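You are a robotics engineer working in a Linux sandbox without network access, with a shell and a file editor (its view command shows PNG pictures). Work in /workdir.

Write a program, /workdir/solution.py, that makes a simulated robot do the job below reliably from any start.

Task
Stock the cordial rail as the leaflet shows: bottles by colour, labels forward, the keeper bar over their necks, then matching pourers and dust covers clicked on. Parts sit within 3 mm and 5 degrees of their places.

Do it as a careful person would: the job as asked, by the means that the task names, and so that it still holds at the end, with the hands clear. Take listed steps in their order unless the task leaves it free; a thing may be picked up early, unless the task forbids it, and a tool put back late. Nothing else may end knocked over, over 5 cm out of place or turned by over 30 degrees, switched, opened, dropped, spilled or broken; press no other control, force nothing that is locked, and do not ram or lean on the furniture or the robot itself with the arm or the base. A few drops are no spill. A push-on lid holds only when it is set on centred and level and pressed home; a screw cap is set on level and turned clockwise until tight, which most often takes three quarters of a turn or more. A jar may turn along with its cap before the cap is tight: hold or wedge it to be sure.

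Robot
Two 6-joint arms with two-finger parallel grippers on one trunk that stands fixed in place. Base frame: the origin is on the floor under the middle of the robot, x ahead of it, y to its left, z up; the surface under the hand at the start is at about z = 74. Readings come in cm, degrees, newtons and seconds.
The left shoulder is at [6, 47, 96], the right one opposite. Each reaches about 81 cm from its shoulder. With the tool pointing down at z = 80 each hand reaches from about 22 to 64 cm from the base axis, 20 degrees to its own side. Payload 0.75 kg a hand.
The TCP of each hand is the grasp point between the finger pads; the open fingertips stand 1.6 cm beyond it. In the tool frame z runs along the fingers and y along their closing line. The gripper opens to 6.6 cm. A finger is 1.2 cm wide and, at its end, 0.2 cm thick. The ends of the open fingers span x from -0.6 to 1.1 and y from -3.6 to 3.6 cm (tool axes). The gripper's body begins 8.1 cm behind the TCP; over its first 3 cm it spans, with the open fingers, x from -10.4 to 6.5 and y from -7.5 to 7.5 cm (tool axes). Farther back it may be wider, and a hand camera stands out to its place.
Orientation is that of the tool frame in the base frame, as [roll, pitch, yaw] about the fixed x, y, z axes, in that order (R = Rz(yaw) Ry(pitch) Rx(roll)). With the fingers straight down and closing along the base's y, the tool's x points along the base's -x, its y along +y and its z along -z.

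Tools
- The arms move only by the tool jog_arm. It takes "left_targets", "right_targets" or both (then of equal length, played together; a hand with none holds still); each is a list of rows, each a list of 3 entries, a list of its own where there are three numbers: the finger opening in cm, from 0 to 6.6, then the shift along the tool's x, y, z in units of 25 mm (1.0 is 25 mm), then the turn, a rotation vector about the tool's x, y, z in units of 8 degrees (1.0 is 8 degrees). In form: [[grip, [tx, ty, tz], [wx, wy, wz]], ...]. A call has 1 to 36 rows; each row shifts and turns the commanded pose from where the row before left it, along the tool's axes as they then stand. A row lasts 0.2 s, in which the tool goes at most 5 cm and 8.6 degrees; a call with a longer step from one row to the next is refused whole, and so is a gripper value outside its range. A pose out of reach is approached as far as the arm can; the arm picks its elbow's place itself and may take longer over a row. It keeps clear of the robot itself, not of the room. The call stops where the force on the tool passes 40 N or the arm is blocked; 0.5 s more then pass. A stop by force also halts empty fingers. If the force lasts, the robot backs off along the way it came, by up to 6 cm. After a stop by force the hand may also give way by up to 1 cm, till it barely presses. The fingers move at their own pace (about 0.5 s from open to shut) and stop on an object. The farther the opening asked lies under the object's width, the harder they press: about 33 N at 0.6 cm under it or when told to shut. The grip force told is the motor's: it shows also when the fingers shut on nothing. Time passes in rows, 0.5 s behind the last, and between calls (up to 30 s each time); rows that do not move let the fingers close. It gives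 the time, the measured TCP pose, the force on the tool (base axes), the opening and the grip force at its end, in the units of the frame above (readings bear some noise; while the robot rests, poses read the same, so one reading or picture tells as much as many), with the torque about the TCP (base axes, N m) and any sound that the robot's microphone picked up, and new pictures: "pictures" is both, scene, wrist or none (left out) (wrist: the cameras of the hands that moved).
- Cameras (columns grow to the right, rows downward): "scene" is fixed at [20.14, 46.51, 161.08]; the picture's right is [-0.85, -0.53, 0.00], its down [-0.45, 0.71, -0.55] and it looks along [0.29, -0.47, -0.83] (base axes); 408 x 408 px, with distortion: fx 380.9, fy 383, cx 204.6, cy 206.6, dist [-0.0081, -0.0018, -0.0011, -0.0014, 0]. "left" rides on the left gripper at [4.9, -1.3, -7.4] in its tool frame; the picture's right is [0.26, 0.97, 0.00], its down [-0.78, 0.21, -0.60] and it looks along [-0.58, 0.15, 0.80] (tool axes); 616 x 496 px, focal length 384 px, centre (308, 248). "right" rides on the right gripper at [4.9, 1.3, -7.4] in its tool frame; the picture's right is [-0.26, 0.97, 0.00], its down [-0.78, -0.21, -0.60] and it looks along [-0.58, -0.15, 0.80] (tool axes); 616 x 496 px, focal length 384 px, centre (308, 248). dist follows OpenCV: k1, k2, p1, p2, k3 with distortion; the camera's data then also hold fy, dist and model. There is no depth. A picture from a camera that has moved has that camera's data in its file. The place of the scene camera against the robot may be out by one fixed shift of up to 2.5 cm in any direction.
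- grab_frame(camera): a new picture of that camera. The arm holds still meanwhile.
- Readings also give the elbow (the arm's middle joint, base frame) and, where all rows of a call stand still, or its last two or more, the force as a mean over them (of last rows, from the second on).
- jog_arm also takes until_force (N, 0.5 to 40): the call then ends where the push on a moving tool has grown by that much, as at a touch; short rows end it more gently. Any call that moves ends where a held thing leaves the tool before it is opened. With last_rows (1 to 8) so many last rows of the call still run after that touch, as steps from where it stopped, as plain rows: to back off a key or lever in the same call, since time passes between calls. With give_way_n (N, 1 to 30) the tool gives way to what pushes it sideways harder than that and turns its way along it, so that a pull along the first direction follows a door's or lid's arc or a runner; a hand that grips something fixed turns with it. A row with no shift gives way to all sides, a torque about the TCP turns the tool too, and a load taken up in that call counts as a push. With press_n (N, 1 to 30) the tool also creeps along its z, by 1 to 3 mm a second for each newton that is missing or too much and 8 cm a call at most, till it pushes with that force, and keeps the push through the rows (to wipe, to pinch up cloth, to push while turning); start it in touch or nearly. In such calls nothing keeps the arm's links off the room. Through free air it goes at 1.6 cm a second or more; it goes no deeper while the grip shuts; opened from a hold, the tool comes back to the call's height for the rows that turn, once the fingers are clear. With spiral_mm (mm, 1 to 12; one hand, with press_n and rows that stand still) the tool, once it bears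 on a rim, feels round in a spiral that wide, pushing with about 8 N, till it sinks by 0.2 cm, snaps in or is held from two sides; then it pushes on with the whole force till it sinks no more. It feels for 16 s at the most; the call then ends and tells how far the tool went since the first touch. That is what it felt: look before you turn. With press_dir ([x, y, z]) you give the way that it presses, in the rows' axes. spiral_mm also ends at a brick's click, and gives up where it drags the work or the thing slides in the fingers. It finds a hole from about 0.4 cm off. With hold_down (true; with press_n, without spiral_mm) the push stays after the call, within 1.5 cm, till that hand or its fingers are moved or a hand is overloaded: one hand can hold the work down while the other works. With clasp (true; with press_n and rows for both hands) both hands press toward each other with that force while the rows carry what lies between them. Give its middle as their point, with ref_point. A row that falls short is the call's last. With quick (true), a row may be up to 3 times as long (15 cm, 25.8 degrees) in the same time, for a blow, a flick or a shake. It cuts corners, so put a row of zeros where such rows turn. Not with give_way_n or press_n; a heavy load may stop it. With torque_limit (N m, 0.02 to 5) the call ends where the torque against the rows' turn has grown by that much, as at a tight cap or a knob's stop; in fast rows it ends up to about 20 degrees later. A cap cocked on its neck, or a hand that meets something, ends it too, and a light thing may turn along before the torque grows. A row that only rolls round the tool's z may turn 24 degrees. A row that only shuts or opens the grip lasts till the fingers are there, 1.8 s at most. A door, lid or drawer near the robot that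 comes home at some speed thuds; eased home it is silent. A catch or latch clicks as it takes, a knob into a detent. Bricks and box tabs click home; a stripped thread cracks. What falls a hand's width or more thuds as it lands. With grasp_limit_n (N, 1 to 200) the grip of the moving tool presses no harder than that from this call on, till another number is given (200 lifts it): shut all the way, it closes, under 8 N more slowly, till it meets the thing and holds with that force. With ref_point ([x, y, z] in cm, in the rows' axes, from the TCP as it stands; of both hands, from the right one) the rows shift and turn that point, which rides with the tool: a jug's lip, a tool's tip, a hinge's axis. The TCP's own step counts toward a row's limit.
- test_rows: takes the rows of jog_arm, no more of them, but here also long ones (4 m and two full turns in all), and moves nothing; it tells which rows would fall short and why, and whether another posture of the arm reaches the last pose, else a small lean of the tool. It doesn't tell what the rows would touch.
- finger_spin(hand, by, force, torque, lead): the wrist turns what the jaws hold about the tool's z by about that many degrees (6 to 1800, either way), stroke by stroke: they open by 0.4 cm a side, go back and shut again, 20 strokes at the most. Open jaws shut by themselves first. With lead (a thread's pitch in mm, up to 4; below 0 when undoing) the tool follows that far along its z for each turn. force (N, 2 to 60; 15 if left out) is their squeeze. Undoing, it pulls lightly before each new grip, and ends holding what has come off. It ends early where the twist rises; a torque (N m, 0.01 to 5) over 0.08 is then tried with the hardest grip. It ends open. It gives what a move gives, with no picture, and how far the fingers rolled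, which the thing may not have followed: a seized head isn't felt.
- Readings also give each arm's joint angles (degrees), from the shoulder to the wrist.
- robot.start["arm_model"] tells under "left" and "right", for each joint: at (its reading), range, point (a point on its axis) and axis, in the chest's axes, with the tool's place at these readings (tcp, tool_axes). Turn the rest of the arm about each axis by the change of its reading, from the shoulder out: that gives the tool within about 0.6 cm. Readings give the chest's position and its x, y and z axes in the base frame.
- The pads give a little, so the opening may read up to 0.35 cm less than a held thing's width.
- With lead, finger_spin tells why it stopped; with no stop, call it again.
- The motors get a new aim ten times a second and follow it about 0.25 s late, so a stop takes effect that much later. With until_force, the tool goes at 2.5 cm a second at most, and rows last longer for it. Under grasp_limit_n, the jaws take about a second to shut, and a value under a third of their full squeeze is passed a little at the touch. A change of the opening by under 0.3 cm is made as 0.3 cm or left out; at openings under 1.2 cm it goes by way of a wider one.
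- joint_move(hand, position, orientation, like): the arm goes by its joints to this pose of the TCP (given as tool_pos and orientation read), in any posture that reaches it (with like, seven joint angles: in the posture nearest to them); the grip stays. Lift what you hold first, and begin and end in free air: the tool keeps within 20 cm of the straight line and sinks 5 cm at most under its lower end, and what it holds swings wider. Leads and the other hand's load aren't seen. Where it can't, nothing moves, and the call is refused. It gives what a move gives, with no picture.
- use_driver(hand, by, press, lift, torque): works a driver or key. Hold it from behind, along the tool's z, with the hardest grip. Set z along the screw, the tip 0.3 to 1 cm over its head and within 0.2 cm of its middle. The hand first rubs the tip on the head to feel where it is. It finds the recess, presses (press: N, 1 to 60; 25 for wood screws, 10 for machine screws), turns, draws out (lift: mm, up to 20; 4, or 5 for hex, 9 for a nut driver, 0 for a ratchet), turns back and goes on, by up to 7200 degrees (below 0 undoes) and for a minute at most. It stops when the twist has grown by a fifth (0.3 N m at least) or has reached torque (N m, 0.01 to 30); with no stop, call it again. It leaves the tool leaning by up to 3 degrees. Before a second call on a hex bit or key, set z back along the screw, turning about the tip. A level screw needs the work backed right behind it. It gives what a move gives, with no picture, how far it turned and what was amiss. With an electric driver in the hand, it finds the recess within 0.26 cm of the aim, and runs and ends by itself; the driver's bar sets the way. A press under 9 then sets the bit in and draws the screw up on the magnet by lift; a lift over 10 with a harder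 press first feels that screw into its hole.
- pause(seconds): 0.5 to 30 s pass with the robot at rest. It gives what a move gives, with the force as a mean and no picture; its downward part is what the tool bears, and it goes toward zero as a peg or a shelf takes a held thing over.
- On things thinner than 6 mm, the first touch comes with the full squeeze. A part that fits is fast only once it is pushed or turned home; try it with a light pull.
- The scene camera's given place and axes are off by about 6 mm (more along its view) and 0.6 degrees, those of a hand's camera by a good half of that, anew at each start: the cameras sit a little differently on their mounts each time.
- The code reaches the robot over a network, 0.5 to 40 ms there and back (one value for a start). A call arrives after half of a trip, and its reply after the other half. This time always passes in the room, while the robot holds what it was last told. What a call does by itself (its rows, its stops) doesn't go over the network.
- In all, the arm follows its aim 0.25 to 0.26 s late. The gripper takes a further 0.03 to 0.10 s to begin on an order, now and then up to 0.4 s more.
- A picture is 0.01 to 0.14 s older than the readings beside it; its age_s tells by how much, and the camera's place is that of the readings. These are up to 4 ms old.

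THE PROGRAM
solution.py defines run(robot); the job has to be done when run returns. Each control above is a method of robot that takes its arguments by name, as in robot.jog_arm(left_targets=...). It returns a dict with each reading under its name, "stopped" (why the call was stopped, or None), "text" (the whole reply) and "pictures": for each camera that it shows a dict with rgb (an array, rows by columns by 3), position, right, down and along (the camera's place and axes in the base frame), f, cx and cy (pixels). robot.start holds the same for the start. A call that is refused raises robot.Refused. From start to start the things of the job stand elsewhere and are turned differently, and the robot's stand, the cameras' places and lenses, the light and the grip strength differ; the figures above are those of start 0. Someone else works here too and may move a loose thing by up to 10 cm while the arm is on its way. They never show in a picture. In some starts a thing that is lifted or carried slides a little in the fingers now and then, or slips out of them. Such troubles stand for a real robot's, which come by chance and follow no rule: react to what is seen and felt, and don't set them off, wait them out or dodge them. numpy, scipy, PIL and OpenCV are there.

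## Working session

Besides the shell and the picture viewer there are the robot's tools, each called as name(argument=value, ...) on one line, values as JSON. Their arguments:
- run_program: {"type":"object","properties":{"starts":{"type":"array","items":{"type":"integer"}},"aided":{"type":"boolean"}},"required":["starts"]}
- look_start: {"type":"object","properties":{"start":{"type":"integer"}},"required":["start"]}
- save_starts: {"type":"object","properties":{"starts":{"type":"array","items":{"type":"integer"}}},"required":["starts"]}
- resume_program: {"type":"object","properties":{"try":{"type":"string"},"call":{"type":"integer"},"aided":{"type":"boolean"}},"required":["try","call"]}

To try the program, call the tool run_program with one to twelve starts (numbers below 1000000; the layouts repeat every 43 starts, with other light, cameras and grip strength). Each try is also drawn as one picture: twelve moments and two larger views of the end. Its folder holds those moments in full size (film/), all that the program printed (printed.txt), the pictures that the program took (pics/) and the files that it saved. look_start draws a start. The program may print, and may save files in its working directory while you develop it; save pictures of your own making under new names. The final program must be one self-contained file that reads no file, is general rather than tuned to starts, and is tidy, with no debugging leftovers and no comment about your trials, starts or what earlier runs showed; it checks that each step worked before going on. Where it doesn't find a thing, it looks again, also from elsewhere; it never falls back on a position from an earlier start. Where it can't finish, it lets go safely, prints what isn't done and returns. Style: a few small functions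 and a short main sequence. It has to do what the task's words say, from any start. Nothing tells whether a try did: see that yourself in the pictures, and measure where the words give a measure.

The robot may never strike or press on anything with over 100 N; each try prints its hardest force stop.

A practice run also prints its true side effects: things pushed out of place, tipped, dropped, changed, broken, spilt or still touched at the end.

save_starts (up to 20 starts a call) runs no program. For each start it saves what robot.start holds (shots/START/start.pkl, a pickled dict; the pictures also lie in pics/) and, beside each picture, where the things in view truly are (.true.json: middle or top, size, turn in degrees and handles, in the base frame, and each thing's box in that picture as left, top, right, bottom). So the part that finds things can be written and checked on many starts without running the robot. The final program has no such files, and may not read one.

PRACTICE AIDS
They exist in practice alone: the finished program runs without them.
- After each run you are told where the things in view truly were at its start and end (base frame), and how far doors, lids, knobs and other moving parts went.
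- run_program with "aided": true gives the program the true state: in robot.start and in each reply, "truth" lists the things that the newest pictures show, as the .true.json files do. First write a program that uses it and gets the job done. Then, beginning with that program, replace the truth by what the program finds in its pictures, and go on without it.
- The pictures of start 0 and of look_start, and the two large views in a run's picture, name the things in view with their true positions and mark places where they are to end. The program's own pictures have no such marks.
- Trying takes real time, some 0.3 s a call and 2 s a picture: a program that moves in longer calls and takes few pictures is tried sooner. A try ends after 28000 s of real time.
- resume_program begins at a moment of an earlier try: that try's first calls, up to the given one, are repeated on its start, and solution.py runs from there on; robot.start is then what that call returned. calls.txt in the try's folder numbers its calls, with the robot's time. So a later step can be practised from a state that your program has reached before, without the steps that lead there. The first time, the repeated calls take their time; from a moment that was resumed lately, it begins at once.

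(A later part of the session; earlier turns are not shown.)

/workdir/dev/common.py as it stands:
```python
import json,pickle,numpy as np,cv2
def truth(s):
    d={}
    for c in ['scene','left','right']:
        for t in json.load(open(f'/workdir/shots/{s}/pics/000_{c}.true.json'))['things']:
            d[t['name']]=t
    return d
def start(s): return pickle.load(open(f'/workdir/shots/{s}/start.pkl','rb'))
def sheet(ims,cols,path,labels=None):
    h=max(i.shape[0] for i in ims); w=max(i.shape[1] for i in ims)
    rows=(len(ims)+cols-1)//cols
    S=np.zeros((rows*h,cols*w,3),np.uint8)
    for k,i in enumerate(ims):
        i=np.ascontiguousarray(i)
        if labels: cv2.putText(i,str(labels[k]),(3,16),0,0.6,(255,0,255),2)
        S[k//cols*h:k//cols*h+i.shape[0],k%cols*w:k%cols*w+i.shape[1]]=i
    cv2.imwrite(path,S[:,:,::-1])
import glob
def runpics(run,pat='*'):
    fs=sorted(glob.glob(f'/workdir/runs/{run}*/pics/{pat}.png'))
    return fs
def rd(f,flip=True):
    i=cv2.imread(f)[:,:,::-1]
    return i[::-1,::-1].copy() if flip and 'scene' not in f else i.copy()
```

```bash
cd /workdir && cat sol/d_arm.py; cat dev/trace.py; cat /tmp/barlog.py
```

```text
# --------------------------------------------------------------------- arms

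GIVE = np.array([.55, .22, .2, 1.3, .6, 1.5])    # each joint's yield in degrees per N m
RUN_UP = np.array([.3, .45, .7, .5, .45, .55])    # how far each joint backs off to come to a pose anew
FOREARM, FOREARM_POINTS = post(5, -FORE, 3), rings([(4.5, z) for z in (3, -4, -11, -18, -25)], n=6)
ELBOW_POINTS = grid([-10, 4], [-4, 4], [-4, 4])
ERROR_SPREAD = np.r_[1.2, .6, .7, 3, 1.5, 3.5, [.2] * 3, [.4] * 3, [.25] * 3, [.35] * 3]


class Arm:
    """One arm. Poses are true ones: the readings corrected by self.errors, which are the
    joints' offsets, a twist of the arm's base and a twist of its camera."""

    def __init__(self, robot, name):
        self.robot, self.name, self.side = robot, name, 1 if name == 'right' else -1
        s = self.side
        along, right = np.array([-.577, -.153 * s, .802]), np.array([-.256 * s, .967, 0])
        self.drawn_mount = shift(4.857, 1.288 * s, -7.375)
        self.drawn_mount[:3, :3] = Rotation.from_matrix(np.c_[right, np.cross(along, right), along]).as_matrix()
        self.set_errors(np.zeros(18))
        self.opening, self.load, self.hold, self.clicked = 6.6, None, None, False
        self.read(robot.start)
        self.rest(np.zeros(6))

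    def set_errors(self, errors):
        self.errors = errors
        self.base = shift(*shoulder(self.side)) @ twist(errors[6:12]) @ shift(*-shoulder(self.side))
        self.mount = twist(errors[12:]) @ self.drawn_mount

    def pose_at(self, q):
        return self.base @ forward(self.side, q + self.errors[:6])

    def joints_for(self, M):
        return inverse(self.side, inv(self.base) @ M) - self.errors[:6]

    @property
    def pose(self):
        return self.pose_at(self.q)

    def read(self, reply):
        M = shift(*reply[self.name + '_tool_pos'])
        M[:3, :3] = Rotation.from_euler('xyz', reply[self.name + '_orientation'], degrees=True).as_matrix()
        self.q, self.width = inverse(self.side, M), reply[self.name + '_width']
        self.force = np.array(reply.get(self.name + '_mean force', reply[self.name + '_force']))
        self.clicked |= any(sound in str(reply.get('heard')) for sound in ('snap', 'click'))
        self.reply = reply

    def yielding(self, q, point):
        """How far the joints give for each newton that pushes up at a point that rides on the tool."""
        return GIVE * np.degrees(jacobian(lambda q: self.pose_at(q)[2:3] @ np.r_[point, 1], q)[1][0]) / 100

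    def lag(self, q):
        """How far the joints' aims must lie beyond q for gravity, and how much farther for friction."""
        r = norm((links(self.side, q)[1][:3, 3] - shoulder(self.side))[:2])
        load = self.load.WEIGHT * self.yielding(q, self.load.local[:3, 3]) if self.load else 0
        return np.array([0, -.025 * r, -.48, 0, -.15, 0]) + load, np.array([.2, .012 * r, .35, .1, .12, .22])

    def send(self, aims, **options):
        """Runs the rows that lead through these joint aims."""
        rows = []
        for M in forward(self.side, np.array(aims)):
            v = untwist(inv(self.aim) @ M)
            n = int(max(norm(v[:3]) / 8.4, norm(v[3:]) / 4.8)) + 1
            for pose in [blend(self.aim, M, (i + 1) / n) for i in range(n)]:
                v, self.aim = untwist(inv(self.aim) @ pose), pose
                rows.append([float(self.opening), list(v[3:] / 2.5), list(v[:3] / 8)])
        for i in range(0, len(rows), 36):
            self.read(self.robot.jog_arm(**{self.name + '_targets': rows[i:i + 36]}, **options))
            stop = self.reply['stopped'] or next((key for key in self.reply if 'out of reach' in key), None)
            if stop:
                self.rest(np.zeros(6))
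                raise Failed(f'the {self.name} arm stopped: {stop}')

    def rest(self, play):
        """Takes the arm to be at its goal, with its joints leaning against their friction in the directions play."""
        sag, self.band = self.lag(self.q)
        self.goal, self.play, self.trim = self.pose, play, np.zeros(6)
        self.aim = forward(self.side, self.q + sag + play * self.band)

    def follow(self, path):
        """Goes through the joint angles of path, a row for each."""
        aims, play = [], self.play
        for a, b in zip([self.q] + list(path), path):
            play = np.where(abs(b - a) > .01, np.sign(b - a), play)
            sag, band = self.lag(b)
            aims.append(b + sag + play * band)
        self.send(aims + aims[-1:])
        self.rest(play)

    def reach(self, poses):
        q = self.joints_for(poses)
        if np.isnan(q).any():
            raise Failed(f'out of the {self.name} arm\'s reach')
        return q

    def aim_for(self, q):
        return q + self.lag(q)[0] + self.trim + self.play * self.band

    def line_up(self, M, way, point=(0, 0, 0), tolerance=.06, tries=6):
        """Comes to the pose M along a way, anew till a point that rides on the tool lies on its line.

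        This learns the joints' sag and friction, and leaves them leaning as they will when the tool goes on.
        """
        q, before = self.reach(np.array([M, shift(*-.8 * way) @ M]))
        self.goal, self.play = M, np.where(q > before, 1, -1)
        for attempt in range(tries):
            aim, run = self.aim_for(q), q - before + self.play * (RUN_UP + 2 * self.band)
            self.send([aim - run] * 2)
            back = aim - run - self.q
            self.send(aim - np.outer([.5, .2, 0], run))
            band = (self.band + np.clip((aim - self.q - back) * self.play / 2, .05, 1.1)) / 2
            self.trim, self.band = self.trim + self.play * (self.band - band), band
            error = ((M - self.pose) @ np.r_[point, 1])[:3]
            if norm(error - .7 * (error @ way) * way) < tolerance * (1 + attempt / 4):
                return
            self.trim += (q - self.q) * (1 if attempt < 2 else .6)

    def trace(self, poses):
        """Goes on from its goal through the poses, a row for each."""
        path, aims = self.reach(np.array([self.goal, *poses])), []
        for a, b in zip(path, path[1:]):
            self.play = np.where(abs(b - a) > .03 * abs(b - a).max(), np.sign(b - a), self.play)
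            aims.append(self.aim_for(b))
        self.goal = poses[-1]
        self.send(aims)

    def slide(self, M, step=.7, steer=0.):
        """Goes straight on to a pose, by about step in each row; steer of its miss is made up for from then on."""
        v = untwist(inv(self.goal) @ M)
        n = int(max(norm(v[3:]), norm(v[:3]) / 3) / step) + 1
        self.trace([blend(self.goal, M, (i + 1) / n) for i in range(n)])
        self.trim += steer * np.clip(self.joints_for(M) - self.q, -.5, .5)

    def wiggle(self, point, radius, swing):
        """Circles a point that rides on the tool round its goal, and swings the tool about the vertical through it."""
        a, size = np.arange(1, 19) * np.pi / 3, np.interp(np.arange(18), [0, 4, 12, 17], [.4, 1, 1, 0])
        middle = shift(*apply(self.goal, point[None])[0])
        self.trace(shift(radius * size * np.cos(a), radius * size * np.sin(a)) @ middle @
                   turn(2, swing * size * np.sin(a * 2 / 3)) @ inv(middle) @ self.goal)

    def relax(self):
        """Stops pushing."""
        self.goal, self.play = self.pose, np.zeros(6)
        self.send([self.aim_for(self.q)])

    @property
    def lead(self):
        """How far its goal lies under the tool."""
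        return self.pose[2, 3] - self.goal[2, 3]

    def sink(self, depth, step=.25, steer=0.):
        """Goes on straight down by depth, or till it bears on something; tells whether it went all the way."""
        free = self.force[2]
        for goal in shift(z=-np.linspace(0, depth, int(depth / step) + 2)[1:]) @ self.goal:
            self.slide(goal, steer=steer)
            if self.force[2] - free > 4.5 or self.lead > .9:
                return False
        return True

    def headroom(self, M, most):
        """How far, up to most, the tool can go straight up from a pose with ease."""
        q = self.joints_for(shift(z=np.arange(0, most + 1.5)) @ M)
        easy = ((q[1:] > LOW + 5) & (q[1:] < HIGH - 3) & (abs(np.diff(q, axis=0)) < 8)).all(1)
        return min(easy.cumprod().sum(), most)

    def press(self, point):
        """Pushes straight down with a point that rides on the tool, harder and harder till there is a click."""
        steer = 0
        for force in range(6, 45, 3):
            if self.clicked or norm(self.force) > 33:
                break
            q = self.reach(shift(z=self.lead) @ self.goal)
            steer += .8 * np.clip(q - self.q, -.6, .6)
            self.send([self.aim_for(q) + steer - force * self.yielding(q, point)] * 2)

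    def grip(self, opening):
        self.opening = opening
        self.send([inverse(self.side, self.aim)] * 3)

    def open_wide(self, solids):
        if self.opening < 6.6 and self.room(self.q[None], solids, 6.6)[0] > 1:
            self.grip(6.6)

    def solids(self):
        wrist = self.base @ links(self.side, self.q + self.errors[:6])[1]
        return [solid.at(self.pose) for solid in hand_solids(self.width)] + [FOREARM.at(wrist)]

    def reaches(self, q):
        return ((q > LOW) & (q < HIGH)).all(-1)

    def room(self, q, solids, opening=None, load=None, least=2.5):
        """The clearance of the arm, if under least, at each set of joint angles; load is points in the tool's frame.

        The wrist also has to keep clear of the upright axis through the shoulder.
        """
        if opening is None:
            opening, load = max(self.opening, self.width), self.load and apply(self.load.local, self.load.points)
        elbow, wrist, tool = (self.base @ M for M in links(self.side, q + self.errors[:6]))
        upright = shift(*shoulder(self.side)) @ turn(2, self.side * q[:, 0])
        least = np.minimum(least, (inv(upright) @ wrist)[:, 0, 3] - 7)
        for M, points in ((elbow, ELBOW_POINTS), (wrist, FOREARM_POINTS), (tool, load)):
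            least = least if points is None else clearance(M, points, solids, least)
        return hand_room(tool, opening, solids, least)

    def paced(self, corners, pace=1.):
        """Joint angles, one for each row, along straight pieces in joint space, with a soft start and end."""
        pieces = [np.linspace(a, b, 2 + 60 // len(corners))[1:] for a, b in zip(corners, corners[1:])]
        fine = np.vstack([corners[:1]] + pieces)
        M = forward(self.side, fine)
        steps = untwist(inv(M[:-1]) @ M[1:])
        cost = np.max([norm(steps[:, :3], axis=1) / 7.5, norm(steps[:, 3:], axis=1) / 4,
                       abs(np.diff(fine, axis=0)).max(1) / 10], 0) / pace
        along = np.r_[0, np.cumsum(cost)]
        n = int(along[-1] + 2.5)
        speed = np.minimum(np.minimum(np.arange(n) + .7, n - np.arange(n) - .3), 2)
        marks = along[-1] * np.cumsum(speed) / speed.sum()
        return np.array([np.interp(marks, along, column) for column in fine.T]).T

    def ways(self, start, end, level, n=900):
        """Random ways between two sets of joint angles, the short ones first; level ones keep the tool's tilt."""
        hats = np.array([np.interp(np.arange(31), [0, 5, 15, 25, 30], row) for row in np.eye(5)]).T
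        t, size = (hats @ [0, .03, .5, .97, 1])[:, None], np.linspace(0, 1, n)[:, None, None]
        stray = hats[:, 1:4] @ rng.normal(size=(n, 3, 6)) * size
        rise = hats[:, 1:4] @ rng.random((n, 3, 1)) * size ** .5
        A, B = self.pose_at(np.array([start, end]))
        if level and A[2, :3] @ B[2, :3] > .975:
            a, b = A[:3, 3] - HAND * A[:3, 2], B[:3, 3] - HAND * B[:3, 2]
            swing = untwist(B @ inv(A))[2]
            swing = swing - 360 * np.sign(swing) * rng.integers(2, size=(n, 1))
            wrists = a + t * (b - a) + stray[..., :3] * [6, 6, 3] + rise * rng.uniform(-12, 22, (n, 1, 1)) * UP
            turns = turn(2, swing * t.T + 25 * stray[..., 3])
            exact = self.joints_for(shift(*np.moveaxis(wrists, -1, 0)) @ turns @ shift(*-a) @ A)
            q = exact + t * (end - exact[:, -1:])
            q = q[(abs(q - exact).max((1, 2)) < 20) & (abs(np.diff(q, axis=1)).max((1, 2)) < 30)]
        else:
            q = start + t * (end - start) + stray * [20, 15, 20, 40, 30, 40] - rise * [0, 35, 0, 0, 0, 0]
        slack = np.maximum(np.maximum(LOW - [start, end], [start, end] - HIGH).max(0), 0) + 1
        q = q[((q > LOW - slack) & (q < HIGH + slack)).all((1, 2))]
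        return q[np.argsort(norm(np.diff(q, axis=1) * [2, 2, 2, 1, 1, 1], axis=2).sum(1))]

    def free_way(self, start, end, solids, level=False, margin=1.5, **held):
        """The rows of a short way that keeps clear of the solids, by less than margin only near its ends; or None."""
        both = np.array([start, end])
        ends, tips = self.room(both, solids, **held) - .2, self.pose_at(both)[:, :3, 3]

        def clear(q):
            apart = norm(self.pose_at(q)[:, None, :3, 3] - tips, axis=2)
            return self.room(q, solids, **held) >= np.minimum(margin, (ends + .1 * margin * apart).min(1))
        ways = self.ways(start, end, level)
        for batch in np.split(ways, [1, 10, 50, 150, 350]):
            for corners in batch[clear(batch.reshape(-1, 6)).reshape(-1, 31).all(1)][:8] if len(batch) else []:
                path = self.paced(corners)
                if clear(np.vstack([path, (path[1:] + path[:-1]) / 2])).all():
                    return path

    def travel(self, q, solids):
        for margin in (2, 1.5, 1.2, .8) if np.isfinite(q).all() else []:
            path = self.free_way(self.q, q, solids, bool(self.load and self.load.level), margin)
            if path is not None:
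                return self.follow(path)
        raise Failed(f'the {self.name} arm has no free way')


# -------------------------------------------------------------- calibration

class Survey:
    """Learns the arms' errors, and the poses of landmarks that stand level, from sightings of these."""

    def __init__(self, arms, marks):
        self.arms, self.marks, self.sightings = arms, marks, []

    def note(self, view, fit, mark):
        spread = inv(fit.information + np.eye(6) * 1e-2) + np.diag([.05] * 3 + [.02] * 3) ** 2
        self.sightings.append((view.arm, view.q, inv(fit.pose) @ view.camera, np.linalg.cholesky(inv(spread)).T, mark))

    def places(self, x):
        return {mark: mark.pose @ shift(v[0], v[1]) @ turn(2, v[2])
                for mark, v in zip(self.marks, x[36:].reshape(-1, 3)) if mark.pose is not None}

    def misses(self, x):
        """The weighted miss of each sighting if the errors and the shifts of the landmarks are x."""
        out, places = np.zeros((len(self.sightings), 6)), self.places(x)
        for arm, errors in zip(self.arms, x[:36].reshape(2, 18)):
            arm.set_errors(errors)
            mine = [i for i, s in enumerate(self.sightings) if s[0] is arm]
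            if mine:
                _, q, seen, weight, marks = map(np.array, zip(*[self.sightings[i] for i in mine]))
                miss = untwist(seen @ inv(arm.pose_at(q) @ arm.mount) @ [places[mark] for mark in marks])
                out[mine] = (weight @ miss[..., None])[..., 0]
        return out

    def solve(self):
        """Updates the arms' errors and the landmarks' poses; gives the squared miss of each sighting."""
        x = np.r_[self.arms[0].errors, self.arms[1].errors, np.zeros(3 * len(self.marks))]
        prior = np.r_[ERROR_SPREAD, ERROR_SPREAD, np.full(3 * len(self.marks), 100.)] ** -2
        for i in range(4):
            r, J = jacobian(lambda x: self.misses(x).ravel(), x)
            w = np.repeat(1 / (1 + (r.reshape(-1, 6) ** 2).sum(1) / 25), 6) if i else np.ones(len(r))
            x = x - np.linalg.solve(J.T @ (J * w[:, None]) + np.diag(prior), J.T @ (w * r) + prior * x)
        misses = self.misses(x)
        for mark, pose in self.places(x).items():
            mark.put(pose)
        return (misses ** 2).sum(1)


def look_poses(arm, target, distances, slant, n=6000):
    """Random joint angles at which the hand's camera has a point in the open part of its picture."""
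    heading, tilt, roll = rng.uniform(-180, 180, n), slant * np.sqrt(rng.random(n)), rng.uniform(-180, 180, n)
    cameras = tool_pose(target, heading, tilt, roll) @ shift(z=-rng.uniform(*distances, n))
    q = arm.joints_for(cameras @ turn(0, -14) @ inv(arm.mount))
    return q[arm.reaches(q)]


def varied(candidates, start, n):
    """n of the joint angles that differ most from each other, in an order that is short to go from start."""
    scale, chosen = np.array([10, 10, 15, 50, 25, 80]), list(candidates[:1])
    while 0 < len(chosen) < n:
        chosen.append(candidates[norm((candidates[:, None] - chosen) / scale, axis=2).min(1).argmax()])
    order = [start]
    while chosen:
        order.append(chosen.pop(int(np.argmin([abs(q - order[-1]).max() for q in chosen]))))
    return order[1:]
_best=_Bench.best_fit
def best_fit(s,thing,views,guesses,spread,reach,frame=None,loose=False):
    p=thing.pose;f=_best(s,thing,views,guesses,spread,reach,frame,loose)
    if TAG[0]!='explore' and (not loose or f and (p is None or norm((f.pose-p)[:3,3])>.5)):
        if f is None:
            g=Fit(views,thing.edges,guesses[0],spread,reach,s.solids(thing),frame);note('  fit',thing.name,'NONE',g.count,round(g.share,2),'pic',len(PICS)-1)
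        else: note('  fit',thing.name,f.count,round(f.share,2),*(('turn',untwist(f.pose@inv(p))[:3],'move',(f.pose-p)[:3,3]) if p is not None else ('NEW',f.pose[:3,3])),'pic',len(PICS)-1)
    return f
_Bench.best_fit=best_fit
def seatinfo(s):
    t=s.load
    return '' if not t or t.base.pose is None or norm(t.miss[3:])>6 else f'seat {untwist(t.pose@inv(t.base.pose@t.seat))[:3]} {(t.pose-t.base.pose@t.seat)[:3,3]}'
def traced(name):
    f=getattr(Arm,name)
    def g(s,*a,**k):
        n=len(CALLS);p=s.pose;r=f(s,*a,**k)
        note('    ',s.name,name,len(CALLS)-n,'moved',(s.pose-p)[:3,3],'F',s.force.round(),'w',s.width,'miss',untwist(s.pose@inv(s.goal))[:3],(s.pose-s.goal)[:3,3],seatinfo(s));return r
    setattr(Arm,name,g)
for n in('line_up','slide','sink','press','grip','wiggle'): traced(n)
_fit_rail=_Bench.fit_rail
def fit_rail(s,views,pose,spread,reach):
    f=_fit_rail(s,views,pose,spread,reach);note('  anchor',*((f.count,round(f.share,2),untwist(inv(pose)@f.pose)) if f else ('NONE',)),'cam',views[0].camera[:3,3]);return f
_Bench.fit_rail=fit_rail
def desc(pose,G):
    M=pose@G;return f'tilt {np.degrees(np.arccos(-M[2,2])):.0f} cam {"over" if M[2,0]>0 else "under"} at {G[:3,3]}'
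_route=Planner.route
def route(s):
    c=time.process_time();r=_route(s);t=s.thing
    note('ROUTE',t.name,round(r.cost,1),r.arm.name,'w',round(r.grasp.width,2),round(r.grasp.opening,2),round(r.grasp.release,2),desc(t.pose,r.grasp.pose),'->',desc(t.base.pose@r.take.seat,r.take.pose)+' PASSED' if r.take is not None else desc(t.base.pose@r.grasp.seat,r.grasp.pose) if not r.detour else 'DETOUR','cpu',round(time.process_time()-c,1));return r
Planner.route=route
import functools
def staged(f,snapped=False):
    @functools.wraps(f)
    def g(*a,**k):
        b=STATE['b'];old=TAG[0];TAG[0]=f.__name__
        t=next((x for x in a if isinstance(x,Thing)),None) or next((x.load for x in b.arms if x.load),None)
        try: r=f(*a,**k)
        except Failed as e:
            note('FAIL',f.__name__,e);raise
        finally: TAG[0]=old
        note('DONE',f.__name__,show(t) if t else '',*(['miss',t.miss] if f.__name__=='check_seat' else []),'t',round(time.time()-STATE['t0']))
        if f.__name__=='explore':
            for t in b.things: note('  ',show(t))
        if snapped: snap(f.__name__)
        return r
    return g
for n in('pick','hand_over','put_down','carry','aim','insert','fasten','release','check_seat','recover'): globals()[n]=staged(globals()[n],n in('pick','hand_over','aim','check_seat','recover','fasten'))
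_Bench.explore=Bench.explore=staged(_Bench.explore,True)
_Bench.locate=staged(_Bench.locate)
_run=run
_cal=_Bench.calibrate
def calibrate(s,survey,arm,mark,n):
    k=len(survey.sightings)
    try: return _cal(s,survey,arm,mark,n)
    finally:
        if survey.sightings: note('CAL',arm.name,mark.name,survey.solve()[k:].round(),show(mark))
_Bench.calibrate=calibrate
_label=_Bench.read_label
def read_label(s,t,views):
    n=len(PICS);_label(s,t,views);x=tr(t);r=tr(s.rail)
    note('LABEL',t.name,'extra',len(PICS)-n,'err',x and r and round(wrap(untwist(t.pose)[2]-x[1]-wrap(2*(untwist(s.rail.pose)[2]-r[1]))/2),1))
_Bench.read_label=read_label
import glob,re,numpy as np
num=lambda s:np.array([float(x) for x in s.replace(',',' ').split()])
for p in sorted(glob.glob('/workdir/runs/04[028]_start*/out.txt')):
    L=open(p).read().split('\n');on=False;o=[]
    for l in L:
        if 'DONE carry keeper' in l:
            on=True;yaw=np.radians(float(re.search(r'yaw (\S+)',l).group(1)));R=np.array([[np.cos(yaw),np.sin(yaw),0],[-np.sin(yaw),np.cos(yaw),0],[0,0,1]]);nw=0
        if on and 'fit keeper' in l and 'turn' in l:
            m=re.search(r'bar (\d+) (\S+) turn \[([^\]]*)\] move \[([^\]]*)\]',l);t=R@num(m.group(3));v=R@num(m.group(4))
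            o.append(f'({m.group(2)} r{t[0]:.1f} p{t[1]:.1f} y{t[2]:.1f} | {v[0]:.1f} {v[1]:.1f} {v[2]:.1f})')
        if on and 'wiggle' in l: nw+=1
        if on and 'DONE aim' in l: o.append('true tilt '+re.search(r'(\d+)\) t ',l).group(1))
        if on and ('DONE insert' in l or 'FAIL' in l): on=False;o.append(f'wig {nw}'+(' FAIL' if 'FAIL' in l else ''))
    print(p[14:-8],*o)
```

```bash
cd /workdir && python3 /tmp/barlog.py; cat dev/ov.py | head -60; grep -n "keeper" runs/048_start101/out.txt | cut -c1-220 | head -40
```

```text
040_start25 (0.87 r-0.2 p-0.2 y0.2 | 0.1 -0.1 -0.1) true tilt 0 wig 4
040_start26 (0.81 r-0.2 p-0.0 y-0.4 | -0.2 0.0 -0.1) true tilt 1 wig 4
040_start27 (0.65 r-4.6 p1.1 y0.9 | 0.1 -0.1 -0.1) (0.72 r3.9 p-0.6 y-0.4 | -0.1 -0.0 0.1) (0.78 r0.5 p-0.3 y0.0 | 0.0 -0.1 0.0) true tilt 0 wig 4
040_start28 (0.88 r0.1 p-0.1 y-0.2 | -0.0 0.2 -0.1) true tilt 0 wig 4
040_start29 (0.83 r-1.0 p-0.3 y-0.0 | -0.1 -0.0 0.2) true tilt 1 wig 4
040_start30 (0.69 r1.1 p3.9 y0.2 | 0.2 0.1 -0.4) (0.79 r-0.1 p0.1 y0.0 | -0.3 -0.1 -0.3) true tilt 1 wig 1
040_start31 (0.77 r0.9 p0.9 y-0.3 | 0.2 -0.1 0.0) true tilt 1 wig 2
040_start32 (0.72 r0.7 p-0.1 y0.1 | 0.2 0.0 -0.2) true tilt 1 wig 0
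040_start33 (0.73 r-0.6 p0.3 y0.0 | -0.1 -0.1 0.1) true tilt 1 wig 4
040_start34 (0.85 r0.5 p-2.3 y0.2 | 0.3 -0.0 -0.4) true tilt 1 wig 0
040_start35
040_start36 (0.8 r6.2 p-3.5 y0.5 | 0.2 -0.0 -0.2) (0.88 r-0.4 p-2.7 y0.2 | 0.1 -0.0 -0.4) true tilt 7 wig 1
042_start37 (0.58 r-0.2 p-2.1 y0.9 | -0.1 -0.0 0.2) true tilt 0 wig 4
042_start38 (0.73 r1.5 p0.2 y0.4 | 0.1 -0.0 0.0) true tilt 0 wig 4
042_start39 (0.75 r1.4 p0.6 y0.1 | -0.0 -0.2 -0.4) true tilt 1 wig 4
042_start40 (0.78 r2.8 p-0.8 y0.6 | -0.1 0.1 -0.1) true tilt 2 wig 2
042_start41 (0.8 r9.8 p0.4 y-0.0 | -0.2 0.1 0.1) (0.67 r0.6 p-0.7 y0.4 | 0.0 -0.0 0.3) true tilt 9 wig 4
042_start42 (0.88 r1.0 p-0.3 y0.3 | -0.1 -0.0 -0.0) true tilt 1 wig 4
042_start43 (0.84 r1.2 p-0.3 y-0.2 | 0.1 0.1 0.2) true tilt 1 wig 4
042_start46 (0.9 r1.0 p-0.8 y-0.1 | -0.1 0.0 -0.0) true tilt 1 wig 4
042_start52 (0.89 r1.0 p0.3 y0.0 | 0.1 0.1 0.0) true tilt 1 wig 4
042_start72 (0.83 r-1.0 p1.0 y-0.1 | 0.0 -0.0 0.0) true tilt 1 wig 4
042_start77 (0.82 r-1.2 p-0.3 y0.3 | 0.1 0.0 -0.2) true tilt 2 wig 1
042_start78 (0.81 r2.6 p-0.3 y-0.1 | 0.1 0.1 -0.1) true tilt 1 wig 4
048_start101 (0.82 r5.7 p-0.6 y0.2 | 0.2 -0.1 -0.0) (0.71 r-4.8 p-0.6 y0.2 | 0.1 -0.1 -0.1) (0.58 r5.4 p0.6 y-0.5 | -0.0 0.5 0.6) true tilt 2 wig 4
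048_start108 (0.79 r-0.7 p0.1 y-0.3 | 0.1 0.2 -0.1) true tilt 0 wig 4
048_start109 (0.91 r0.8 p0.5 y0.3 | -0.0 0.0 -0.3) true tilt 0 wig 0
048_start22 (0.92 r1.5 p0.3 y0.0 | 0.1 0.3 0.0) true tilt 0 wig 4
048_start23 (0.86 r-1.5 p0.8 y0.2 | 0.0 0.1 0.0) true tilt 0 wig 4
048_start66 (0.88 r0.5 p0.4 y0.1 | 0.0 0.1 -0.1) true tilt 0 wig 4
# usage: ov.py run [indices...]  -> /tmp/ov.png with overlays of the believed poses at each picture
exec(open('/workdir/dev/off.py').read())
def setup(b,v):
    p=v.info;v.arm.q=p['q'];v.arm.width=p['width'];o=b.other(v.arm);o.q,o.width=p['other']
    N={t.name:t for t in b.things+list(b.arms)};N[None]=None
    for a in b.arms: a.load=None
    for t in b.things:
        M,c=p['things'][t.name];t.put(M,N[c])
        if c in('left','right'): N[c].load=t
def final(run):
    b,d,V=replay(run);N={t.name:t for t in b.things+list(b.arms)};N[None]=None;b.limits=LIMITS
    for a in b.arms: a.read(d['calls'][-1][2]);a.opening=a.width
    for t in b.things:
        M,c=d['things'][t.name];t.put(M,N[c])
        if c in('left','right'): N[c].load=t
    return b,d,V
if __name__=='__main__':
    idx=[int(i) for i in sys.argv[2:] if i!='raw'];b,d,V=replay(sys.argv[1],lambda i,p:i in idx);ims=[]
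    for i in idx:
        v=V[i];setup(b,v);ims.append(overlay(v,[] if 'raw' in sys.argv else [t for t in b.things if t.pose is not None and (inv(v.camera)@t.pose)[2,3]>1]))
    sheet(ims,min(len(ims),2 if len(ims)<5 else 3),'/tmp/ov.png',[f'{i} {V[i].tag}' for i in idx])
8:[64]    keeper bar [ 45.78 -10.25  76.1 ] yaw -1.6 tilt 0.5 truth ([44.9, -10.5, 76.2], -2.0, 0)
365:[470]   fit keeper bar 326 0.88 turn [0.05 0.02 0.01] move [-0.   -0.01  0.01] pic 81
366:[470]   fit keeper bar 325 0.88 turn [ 0.03 -0.   -0.  ] move [0. 0. 0.] pic 81
369:[470] DONE locate keeper bar [ 45.75 -10.23  76.2 ] yaw -1.6 tilt 0.3 truth ([44.9, -10.5, 76.2], -2.0, 0) t 712
370:[470] ROUTE keeper bar 6.4 right w 3.8 5.4 5.0 tilt 24 cam over at [-2.71 -0.    0.68] -> tilt 30 cam under at [ 4.19 -0.    0.92] PASSED cpu 1.7
372:[473]   fit keeper bar 106 0.99 turn [-0.13  0.49  0.27] move [-0.04  0.    0.05] pic 82
374:[478]   fit keeper bar 112 0.97 turn [-0.12  0.15 -0.  ] move [ 0.    0.01 -0.02] pic 83
383:[488]   fit keeper bar 72 0.89 turn [-0.79  0.31 -0.28] move [ 0.07  0.02 -0.02] pic 84
384:[488] DONE pick keeper bar [ 45.89 -10.01  79.72] yaw -1.6 tilt 1.0 truth ([45.1, -10.3, 79.8], -2.0, 0) t 734
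386:[491]   fit keeper bar 71 0.88 turn [ 0.28 -1.07  0.09] move [-0.01 -0.01  0.02] pic 85
388:[494]   fit keeper bar 145 0.94 turn [ 0.05  2.3  -0.29] move [ 0.11 -0.25  0.05] pic 86
390:[499]   fit keeper bar 140 0.92 turn [ 0.02 -0.08 -0.1 ] move [-0.    0.03  0.05] pic 87
398:[512]   fit keeper bar 143 0.97 turn [-0.23  0.15  0.09] move [ 0.04 -0.09  0.08] pic 88
399:[512] DONE hand_over keeper bar [36.31  1.67 99.48] yaw 91.0 tilt 1.3 truth ([35.3, 1.6, 99.1], 91.0, 1) t 768
401:[514]   fit keeper bar 127 0.86 turn [0.03 0.09 0.02] move [-0.   -0.01  0.01] pic 89
411:[523] DONE carry keeper bar [49.82 13.05 90.35] yaw 122.8 tilt 0.1 truth ([48.9, 12.9, 90.4], 123.0, 0) t 779
415:[528]   fit keeper bar 229 0.82 turn [-2.65  5.13  0.16] move [-0.02  0.25 -0.02] pic 91
419:[542]   fit keeper bar 190 0.71 turn [ 3.12 -3.68  0.23] move [ 0.02  0.11 -0.11] pic 93
423:[552]   fit keeper bar 155 0.58 turn [-3.39  4.24 -0.5 ] move [-0.44 -0.32  0.6 ] pic 95
425:[564] DONE aim keeper bar [49.88 13.28 89.38] yaw 123.1 tilt 0.2 truth ([49.3, 13.0, 89.0], 122.0, 2) t 840
439:[575] DONE insert keeper bar [50.28 13.68 87.53] yaw 124.0 tilt 0.4 truth ([50.4, 12.9, 87.3], 128.0, 87) t 876
440:[576] MOVED keeper bar [50.5, 13.1, 87.3] [53.4, 18.8, 74.2] 128.0 128.0 180 [array([48.35, 17.25, 87.65]), array([ 53.45,   1.88, 100.71])]
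445:[580] DONE release keeper bar [50.28 13.68 87.53] yaw 124.0 tilt 0.4 truth ([53.4, 18.8, 74.2], 128.0, 180) t 882
449:[586]   fit keeper bar NONE 93 0.26 pic 97
450:[586] FAIL check_seat the keeper bar does not sit right
451:seat: the keeper bar does not sit right
454:[590]   fit keeper bar 188 0.92 turn [0.12 0.14 4.65] move [  3.94   5.43 -13.1 ] pic 99
455:[590]   fit keeper bar 189 0.93 turn [-0.   -0.06  0.01] move [0.   0.   0.01] pic 99
456:[594]   fit keeper bar 320 0.84 turn [ 0.01 -0.03  0.04] move [ 0.    0.02 -0.05] pic 101
457:[594]   fit keeper bar 319 0.84 turn [ 0.01 -0.01  0.  ] move [-0.  0. -0.] pic 101
458:[594] DONE locate keeper bar [54.25 19.11 74.28] yaw 128.6 tilt 0.4 truth ([53.4, 18.8, 74.2], 128.0, 180) t 905
459:seat: no hand can take the keeper bar
462:[598]   fit keeper bar 342 0.89 turn [-0.07 -0.    0.  ] move [-0.   -0.   -0.01] pic 103
463:[598]   fit keeper bar 344 0.89 turn [-0.02  0.03 -0.  ] move [ 0.  0. -0.] pic 103
464:[598] DONE locate keeper bar [54.24 19.08 74.26] yaw 128.6 tilt 0.3 truth ([53.4, 18.8, 74.2], 128.0, 180) t 914
465:seat: no hand can take the keeper bar
468:[603]   fit keeper bar 291 0.78 turn [-0.02  0.07 -0.02] move [-0.   -0.   -0.01] pic 105
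469:[603]   fit keeper bar 297 0.8 turn [-0.02  0.04 -0.  ] move [-0. -0. -0.] pic 105
470:[603] DONE locate keeper bar [54.22 18.94 74.21] yaw 128.6 tilt 0.1 truth ([53.4, 18.8, 74.2], 128.0, 180) t 923
471:seat: no hand can take the keeper bar
```

```bash
cd /workdir && sed -n 400,446p runs/048_start101/out.txt | cut -c1-230; python3 dev/ov.py 048_start101 90 91 92 93 94 95; cat dev/off.py
```

```text
[512] SNAP hand_over
[514]   fit keeper bar 127 0.86 turn [0.03 0.09 0.02] move [-0.   -0.01  0.01] pic 89
[516]      left line_up 2 moved [0.19 0.15 0.19] F [1. 0. 2.] w 3.72 miss [-0.13 -0.4  -0.2 ] [ 0.05 -0.13  0.5 ] 
[517]      left slide 1 moved [-0.13  0.06 -1.38] F [ 0. -1.  2.] w 3.72 miss [0.   0.03 0.12] [-0.08 -0.07 -0.02] 
[518]      left slide 1 moved [ 0.08 -0.08 -0.86] F [ 1. -0.  2.] w 3.72 miss [-0.01  0.05  0.03] [ 0.01 -0.15 -0.03] 
[519]      left slide 1 moved [-0.12  0.03 -0.84] F [ 1. -1.  2.] w 3.72 miss [-0.    0.08 -0.26] [-0.11 -0.11 -0.02] 
[520]      left slide 1 moved [ 0.04  0.08 -1.01] F [ 1. -1.  2.] w 3.72 miss [-0.09  0.05 -0.37] [-0.08 -0.03 -0.16] seat [-0.09  0.05 -0.37] [-0.1  -0.05  5.51]
[521]      left slide 1 moved [ 0.12  0.08 -0.76] F [ 1. -1.  2.] w 3.72 miss [-0.03 -0.09 -0.06] [ 0.04  0.04 -0.07] seat [-0.03 -0.09 -0.06] [0.04 0.04 4.75]
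[522]      left slide 1 moved [ 0.03 -0.02 -0.8 ] F [ 1. -1.  2.] w 3.72 miss [-0.01 -0.15  0.01] [ 0.07  0.02 -0.01] seat [-0.01 -0.15  0.01] [0.08 0.02 3.95]
[523]      left slide 1 moved [-0.05  0.01 -0.65] F [ 0. -1.  2.] w 3.72 miss [-0.02 -0.13 -0.06] [0.02 0.03 0.2 ] seat [-0.02 -0.13 -0.06] [0.02 0.03 3.3 ]
[523]      left sink 7 moved [-0.04  0.16 -6.31] F [ 0. -1.  2.] w 3.72 miss [-0.02 -0.13 -0.06] [0.02 0.03 0.2 ] seat [-0.02 -0.13 -0.06] [0.02 0.03 3.3 ]
[523] DONE carry keeper bar [49.82 13.05 90.35] yaw 122.8 tilt 0.1 truth ([48.9, 12.9, 90.4], 123.0, 0) t 779
[524]      right grip 1 moved [-0.18 -0.16 -0.08] F [2. 1. 1.] w 6.55 miss [ 0.1   0.2  -0.19] [-0.18 -0.16 -0.08] 
[528]   anchor 209 0.55 [ 0.42  0.28  0.09  0.04  0.02 -0.01] cam [ 34.62   5.21 107.53]
[528]   anchor 108 0.93 [ 0.86  0.2  -0.25 -0.09  0.12 -0.08] cam [ 57.71  -3.22 108.25]
[528]   fit keeper bar 229 0.82 turn [-2.65  5.13  0.16] move [-0.02  0.25 -0.02] pic 91
[538]      left line_up 10 moved [-0.13 -0.38 -0.66] F [1. 0. 2.] w 3.72 miss [-0.26 -0.   -0.01] [-0.06 -0.06  0.18] seat [-0.26 -0.   -0.01] [-0.06 -0.06  2.69]
[542]   anchor 103 0.92 [ 1.13  0.22 -0.33 -0.09  0.15 -0.09] cam [ 57.7   -3.28 107.8 ]
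[542]   anchor 184 0.56 [-0.    0.4   0.03  0.02 -0.06  0.06] cam [ 34.63   5.38 108.27]
[542]   fit keeper bar 190 0.71 turn [ 3.12 -3.68  0.23] move [ 0.02  0.11 -0.11] pic 93
[548]      left line_up 6 moved [ 0.11  0.01 -0.1 ] F [-0. -0.  2.] w 3.72 miss [-0.19  0.11 -0.02] [-0.   -0.   -0.01] seat [-0.19  0.11 -0.02] [-0.  -0.   2.5]
[552]   anchor 183 0.54 [ 0.09  0.21 -0.1   0.01  0.04  0.01] cam [ 34.76   5.28 107.6 ]
[552]   anchor 85 0.75 [-0.56 -0.02  0.01 -0.04  0.09  0.04] cam [ 57.73  -3.03 107.76]
[552]   fit keeper bar 155 0.58 turn [-3.39  4.24 -0.5 ] move [-0.44 -0.32  0.6 ] pic 95
[564]      left line_up 12 moved [ 0.45  0.53 -0.7 ] F [ 2. -1.  8.] w 3.64 miss [ 0.   -0.17  0.17] [ 0.06  0.25 -0.18] seat [ 0.   -0.17  0.17] [0.07 0.25 2.33]
[564] DONE aim keeper bar [49.88 13.28 89.38] yaw 123.1 tilt 0.2 truth ([49.3, 13.0, 89.0], 122.0, 2) t 840
[564] SNAP aim
[565]      left slide 1 moved [-0.5  -0.11 -0.83] F [0. 2. 7.] w 2.44 miss [ 0.75  0.9  -0.2 ] [-0.44  0.14 -0.78] seat [ 0.75  0.9  -0.2 ] [-0.46  0.14  1.41]
[566]      left slide 1 moved [ 0.06 -0.01 -0.02] F [0. 3. 8.] w 2.42 miss [ 0.7   0.77 -0.16] [-0.38  0.12 -0.56] seat [ 0.7   0.77 -0.16] [-0.4   0.12  1.4 ]
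[567]      left slide 1 moved [ 0.08 -0.05 -0.06] F [-1.  3.  9.] w 2.42 miss [0.51 0.67 0.02] [-0.3   0.08 -0.38] seat [0.51 0.67 0.02] [-0.3   0.08  1.36]
[568]      left slide 1 moved [ 0.04 -0.01 -0.07] F [-1.  2. 10.] w 2.39 miss [0.33 0.56 0.19] [-0.25  0.07 -0.21] seat [0.33 0.56 0.19] [-0.24  0.08  1.31]
[569]      left slide 1 moved [ 0.06 -0.09 -0.1 ] F [-1.  2. 12.] w 2.37 miss [0.05 0.41 0.36] [-0.19 -0.02 -0.08] seat [0.05 0.41 0.36] [-0.17 -0.    1.23]
[569]      left sink 5 moved [-0.25 -0.26 -1.07] F [-1.  2. 12.] w 2.37 miss [0.05 0.41 0.36] [-0.19 -0.02 -0.08] seat [0.05 0.41 0.36] [-0.17 -0.    1.23]
[570]      left wiggle 1 moved [ 0.31  1.07 -0.59] F [ 9. -2.  1.] w 0.42 miss [0.74 0.96 1.41] [ 0.11  1.05 -0.66] seat [0.74 0.96 1.41] [0.19 1.11 0.58]
[571]      left slide 1 moved [ 0.34 -0.4  -0.1 ] F [ 1.  3. 14.] w 0.42 miss [-0.02 -0.49  1.18] [0.45 0.65 0.25] seat [-0.02 -0.49  1.18] [0.52 0.69 0.57]
[572]      left wiggle 1 moved [ 0.01 -0.08 -0.07] F [ 9. -3.  4.] w 0.42 miss [-0.18 -0.2   1.19] [0.46 0.57 0.18] seat [-0.18 -0.2   1.19] [0.53 0.61 0.5 ]
[573]      left slide 1 moved [ 0.15 -0.17 -0.01] F [ 1.  2. 16.] w 0.42 miss [-0.3  -0.57  1.03] [0.61 0.4  0.34] seat [-0.3  -0.57  1.03] [0.68 0.44 0.52]
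[574]      left wiggle 1 moved [-0.3   0.4   0.01] F [ 9. -0.  3.] w 0.42 miss [ 0.03 -0.16  1.24] [0.31 0.8  0.35] seat [ 0.03 -0.16  1.24] [0.39 0.85 0.49]
[575]      left wiggle 1 moved [ 0.09 -0.19 -0.02] F [10. -2.  5.] w 0.42 miss [ 0.02 -0.37  1.13] [0.4  0.62 0.34] seat [ 0.02 -0.37  1.13] [0.47 0.65 0.48]
[575] DONE insert keeper bar [50.28 13.68 87.53] yaw 124.0 tilt 0.4 truth ([50.4, 12.9, 87.3], 128.0, 87) t 876
[576] MOVED keeper bar [50.5, 13.1, 87.3] [53.4, 18.8, 74.2] 128.0 128.0 180 [array([48.35, 17.25, 87.65]), array([ 53.45,   1.88, 100.71])]
[577]      left grip 1 moved [0.73 1.09 0.05] F [3. 4. 5.] w 5.25 miss [ 0.2  -0.17  1.64] [0.78 1.24 0.04] 
[578]      left slide 1 moved [-1.41 -0.25 -0.43] F [ 6. -3. -3.] w 5.36 miss [0.85 1.47 0.52] [-0.37  0.74 -0.98] 
[579]      left slide 1 moved [-0.51  0.1   1.98] F [ 6. -4. -2.] w 5.36 miss [0.43 0.52 0.08] [-0.33  0.31 -0.29] 
[580]      left slide 1 moved [-0.99  0.62  2.58] F [ 6. -3. -2.] w 5.36 miss [ 0.44  0.23 -0.24] [-0.29 -0.08 -0.11] 
[580] DONE release keeper bar [50.28 13.68 87.53] yaw 124.0 tilt 0.4 truth ([53.4, 18.8, 74.2], 128.0, 180) t 882
[582]      left grip 1 moved [-0.08  0.01  0.  ] F [ 4. -3. -1.] w 6.55 miss [ 0.45  0.44 -0.33] [-0.36 -0.08 -0.1 ] 
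import glob,pickle,sys,os
sys.path.insert(0,'/workdir/dev')
for f in sorted(glob.glob('/workdir/sol/[a-y]_*.py')): exec(compile(open(f).read(),f,'exec'))
from common import sheet,truth,start
np.set_printoptions(precision=2,suppress=True,linewidth=200)
class Rob: start=start(0)
def load(run):
    d=pickle.load(open(glob.glob(f'/workdir/runs/{run}/log.pkl')[0],'rb'));A={h:Arm(Rob,h) for h in('left','right')};V=[]
    for a,e in zip(A.values(),d['errors']): a.set_errors(e)
    for p in d['pics']:
        a=A[p['h']];a.q=p['q'];a.width=p['width'];rgb=p['rgb'] if p['rgb'].ndim==3 else cv2.imdecode(p['rgb'],1);v=View(a,rgb);v.rgb=rgb;v.tag=p['tag'];v.truth=p.get('truth');v.info=p;V.append(v)
    return d,V
def gauge(d,V):
    t=V[-1].truth['cordial rail'];M=shift(*t['centre'][:2],74)@turn(2,t['yaw']);R=d['rail']
    if R[:3,0]@M[:3,0]<0: M=M@turn(2,180)
    return shift(*(R[:3,3]-M[:3,3]))
def crop(v,P,half,size,draw=None):
    u=project(inv(v.camera),np.array([P]))[0];h=half*384/norm(v.camera[:3,3]-P);s=size/2/h
    A=np.array([[-s,0,size/2+s*u[0]],[0,-s,size/2+s*u[1]]]);im=cv2.warpAffine(v.rgb,A,(size,size),flags=cv2.INTER_CUBIC)
    for pts,col in draw or []:
        for p in pts@A[:,:2].T+A[:,2]: cv2.circle(im,(int(p[0]*16),int(p[1]*16)),16,col,-1,cv2.LINE_AA,4)
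    return im
def replay(run,want=lambda i,p:True):
    p=glob.glob(f'/workdir/runs/{run}')[0];d=pickle.load(open(p+'/log.pkl','rb'));b=Bench(Rob);V=[]
    for a,e in zip(b.arms,d['errors']): a.set_errors(e)
    files=sorted((f for f in glob.glob(p+'/pics/*.png') if not os.path.basename(f).startswith('000')),key=lambda f:int(os.path.basename(f).split('_')[0]))
    files=files[len(files)-len(d['pics']):]
    for i,(f,p) in enumerate(zip(files,d['pics'])):
        if not want(i,p): V.append(None);continue
        a=getattr(b,p['h']);a.q=p['q'];a.width=p['width'];o=b.other(a);o.q,o.width=p['other'];rgb=cv2.imread(f)[:,:,::-1].copy()
        v=View(a,rgb,o.solids());v.rgb=rgb;v.tag=p['tag'];v.truth=p['truth'];v.info=p;V.append(v)
    return b,d,V
def overlay(v,things,img=None):
    im=(v.rgb if img is None else img).copy()
    for t in things:
        M=inv(v.camera)@t.pose;E=t.edges(inv(M)[:3,3]);E=E[v.sees(apply(t.pose,E[:,:3]))]
        for p in project(M,E[:,:3]): cv2.circle(im,(int(p[0]*16),int(p[1]*16)),12,(255,0,255),-1,cv2.LINE_AA,4)
    return im[::-1,::-1].copy()
wrap=lambda a:(a+180)%360-180
```

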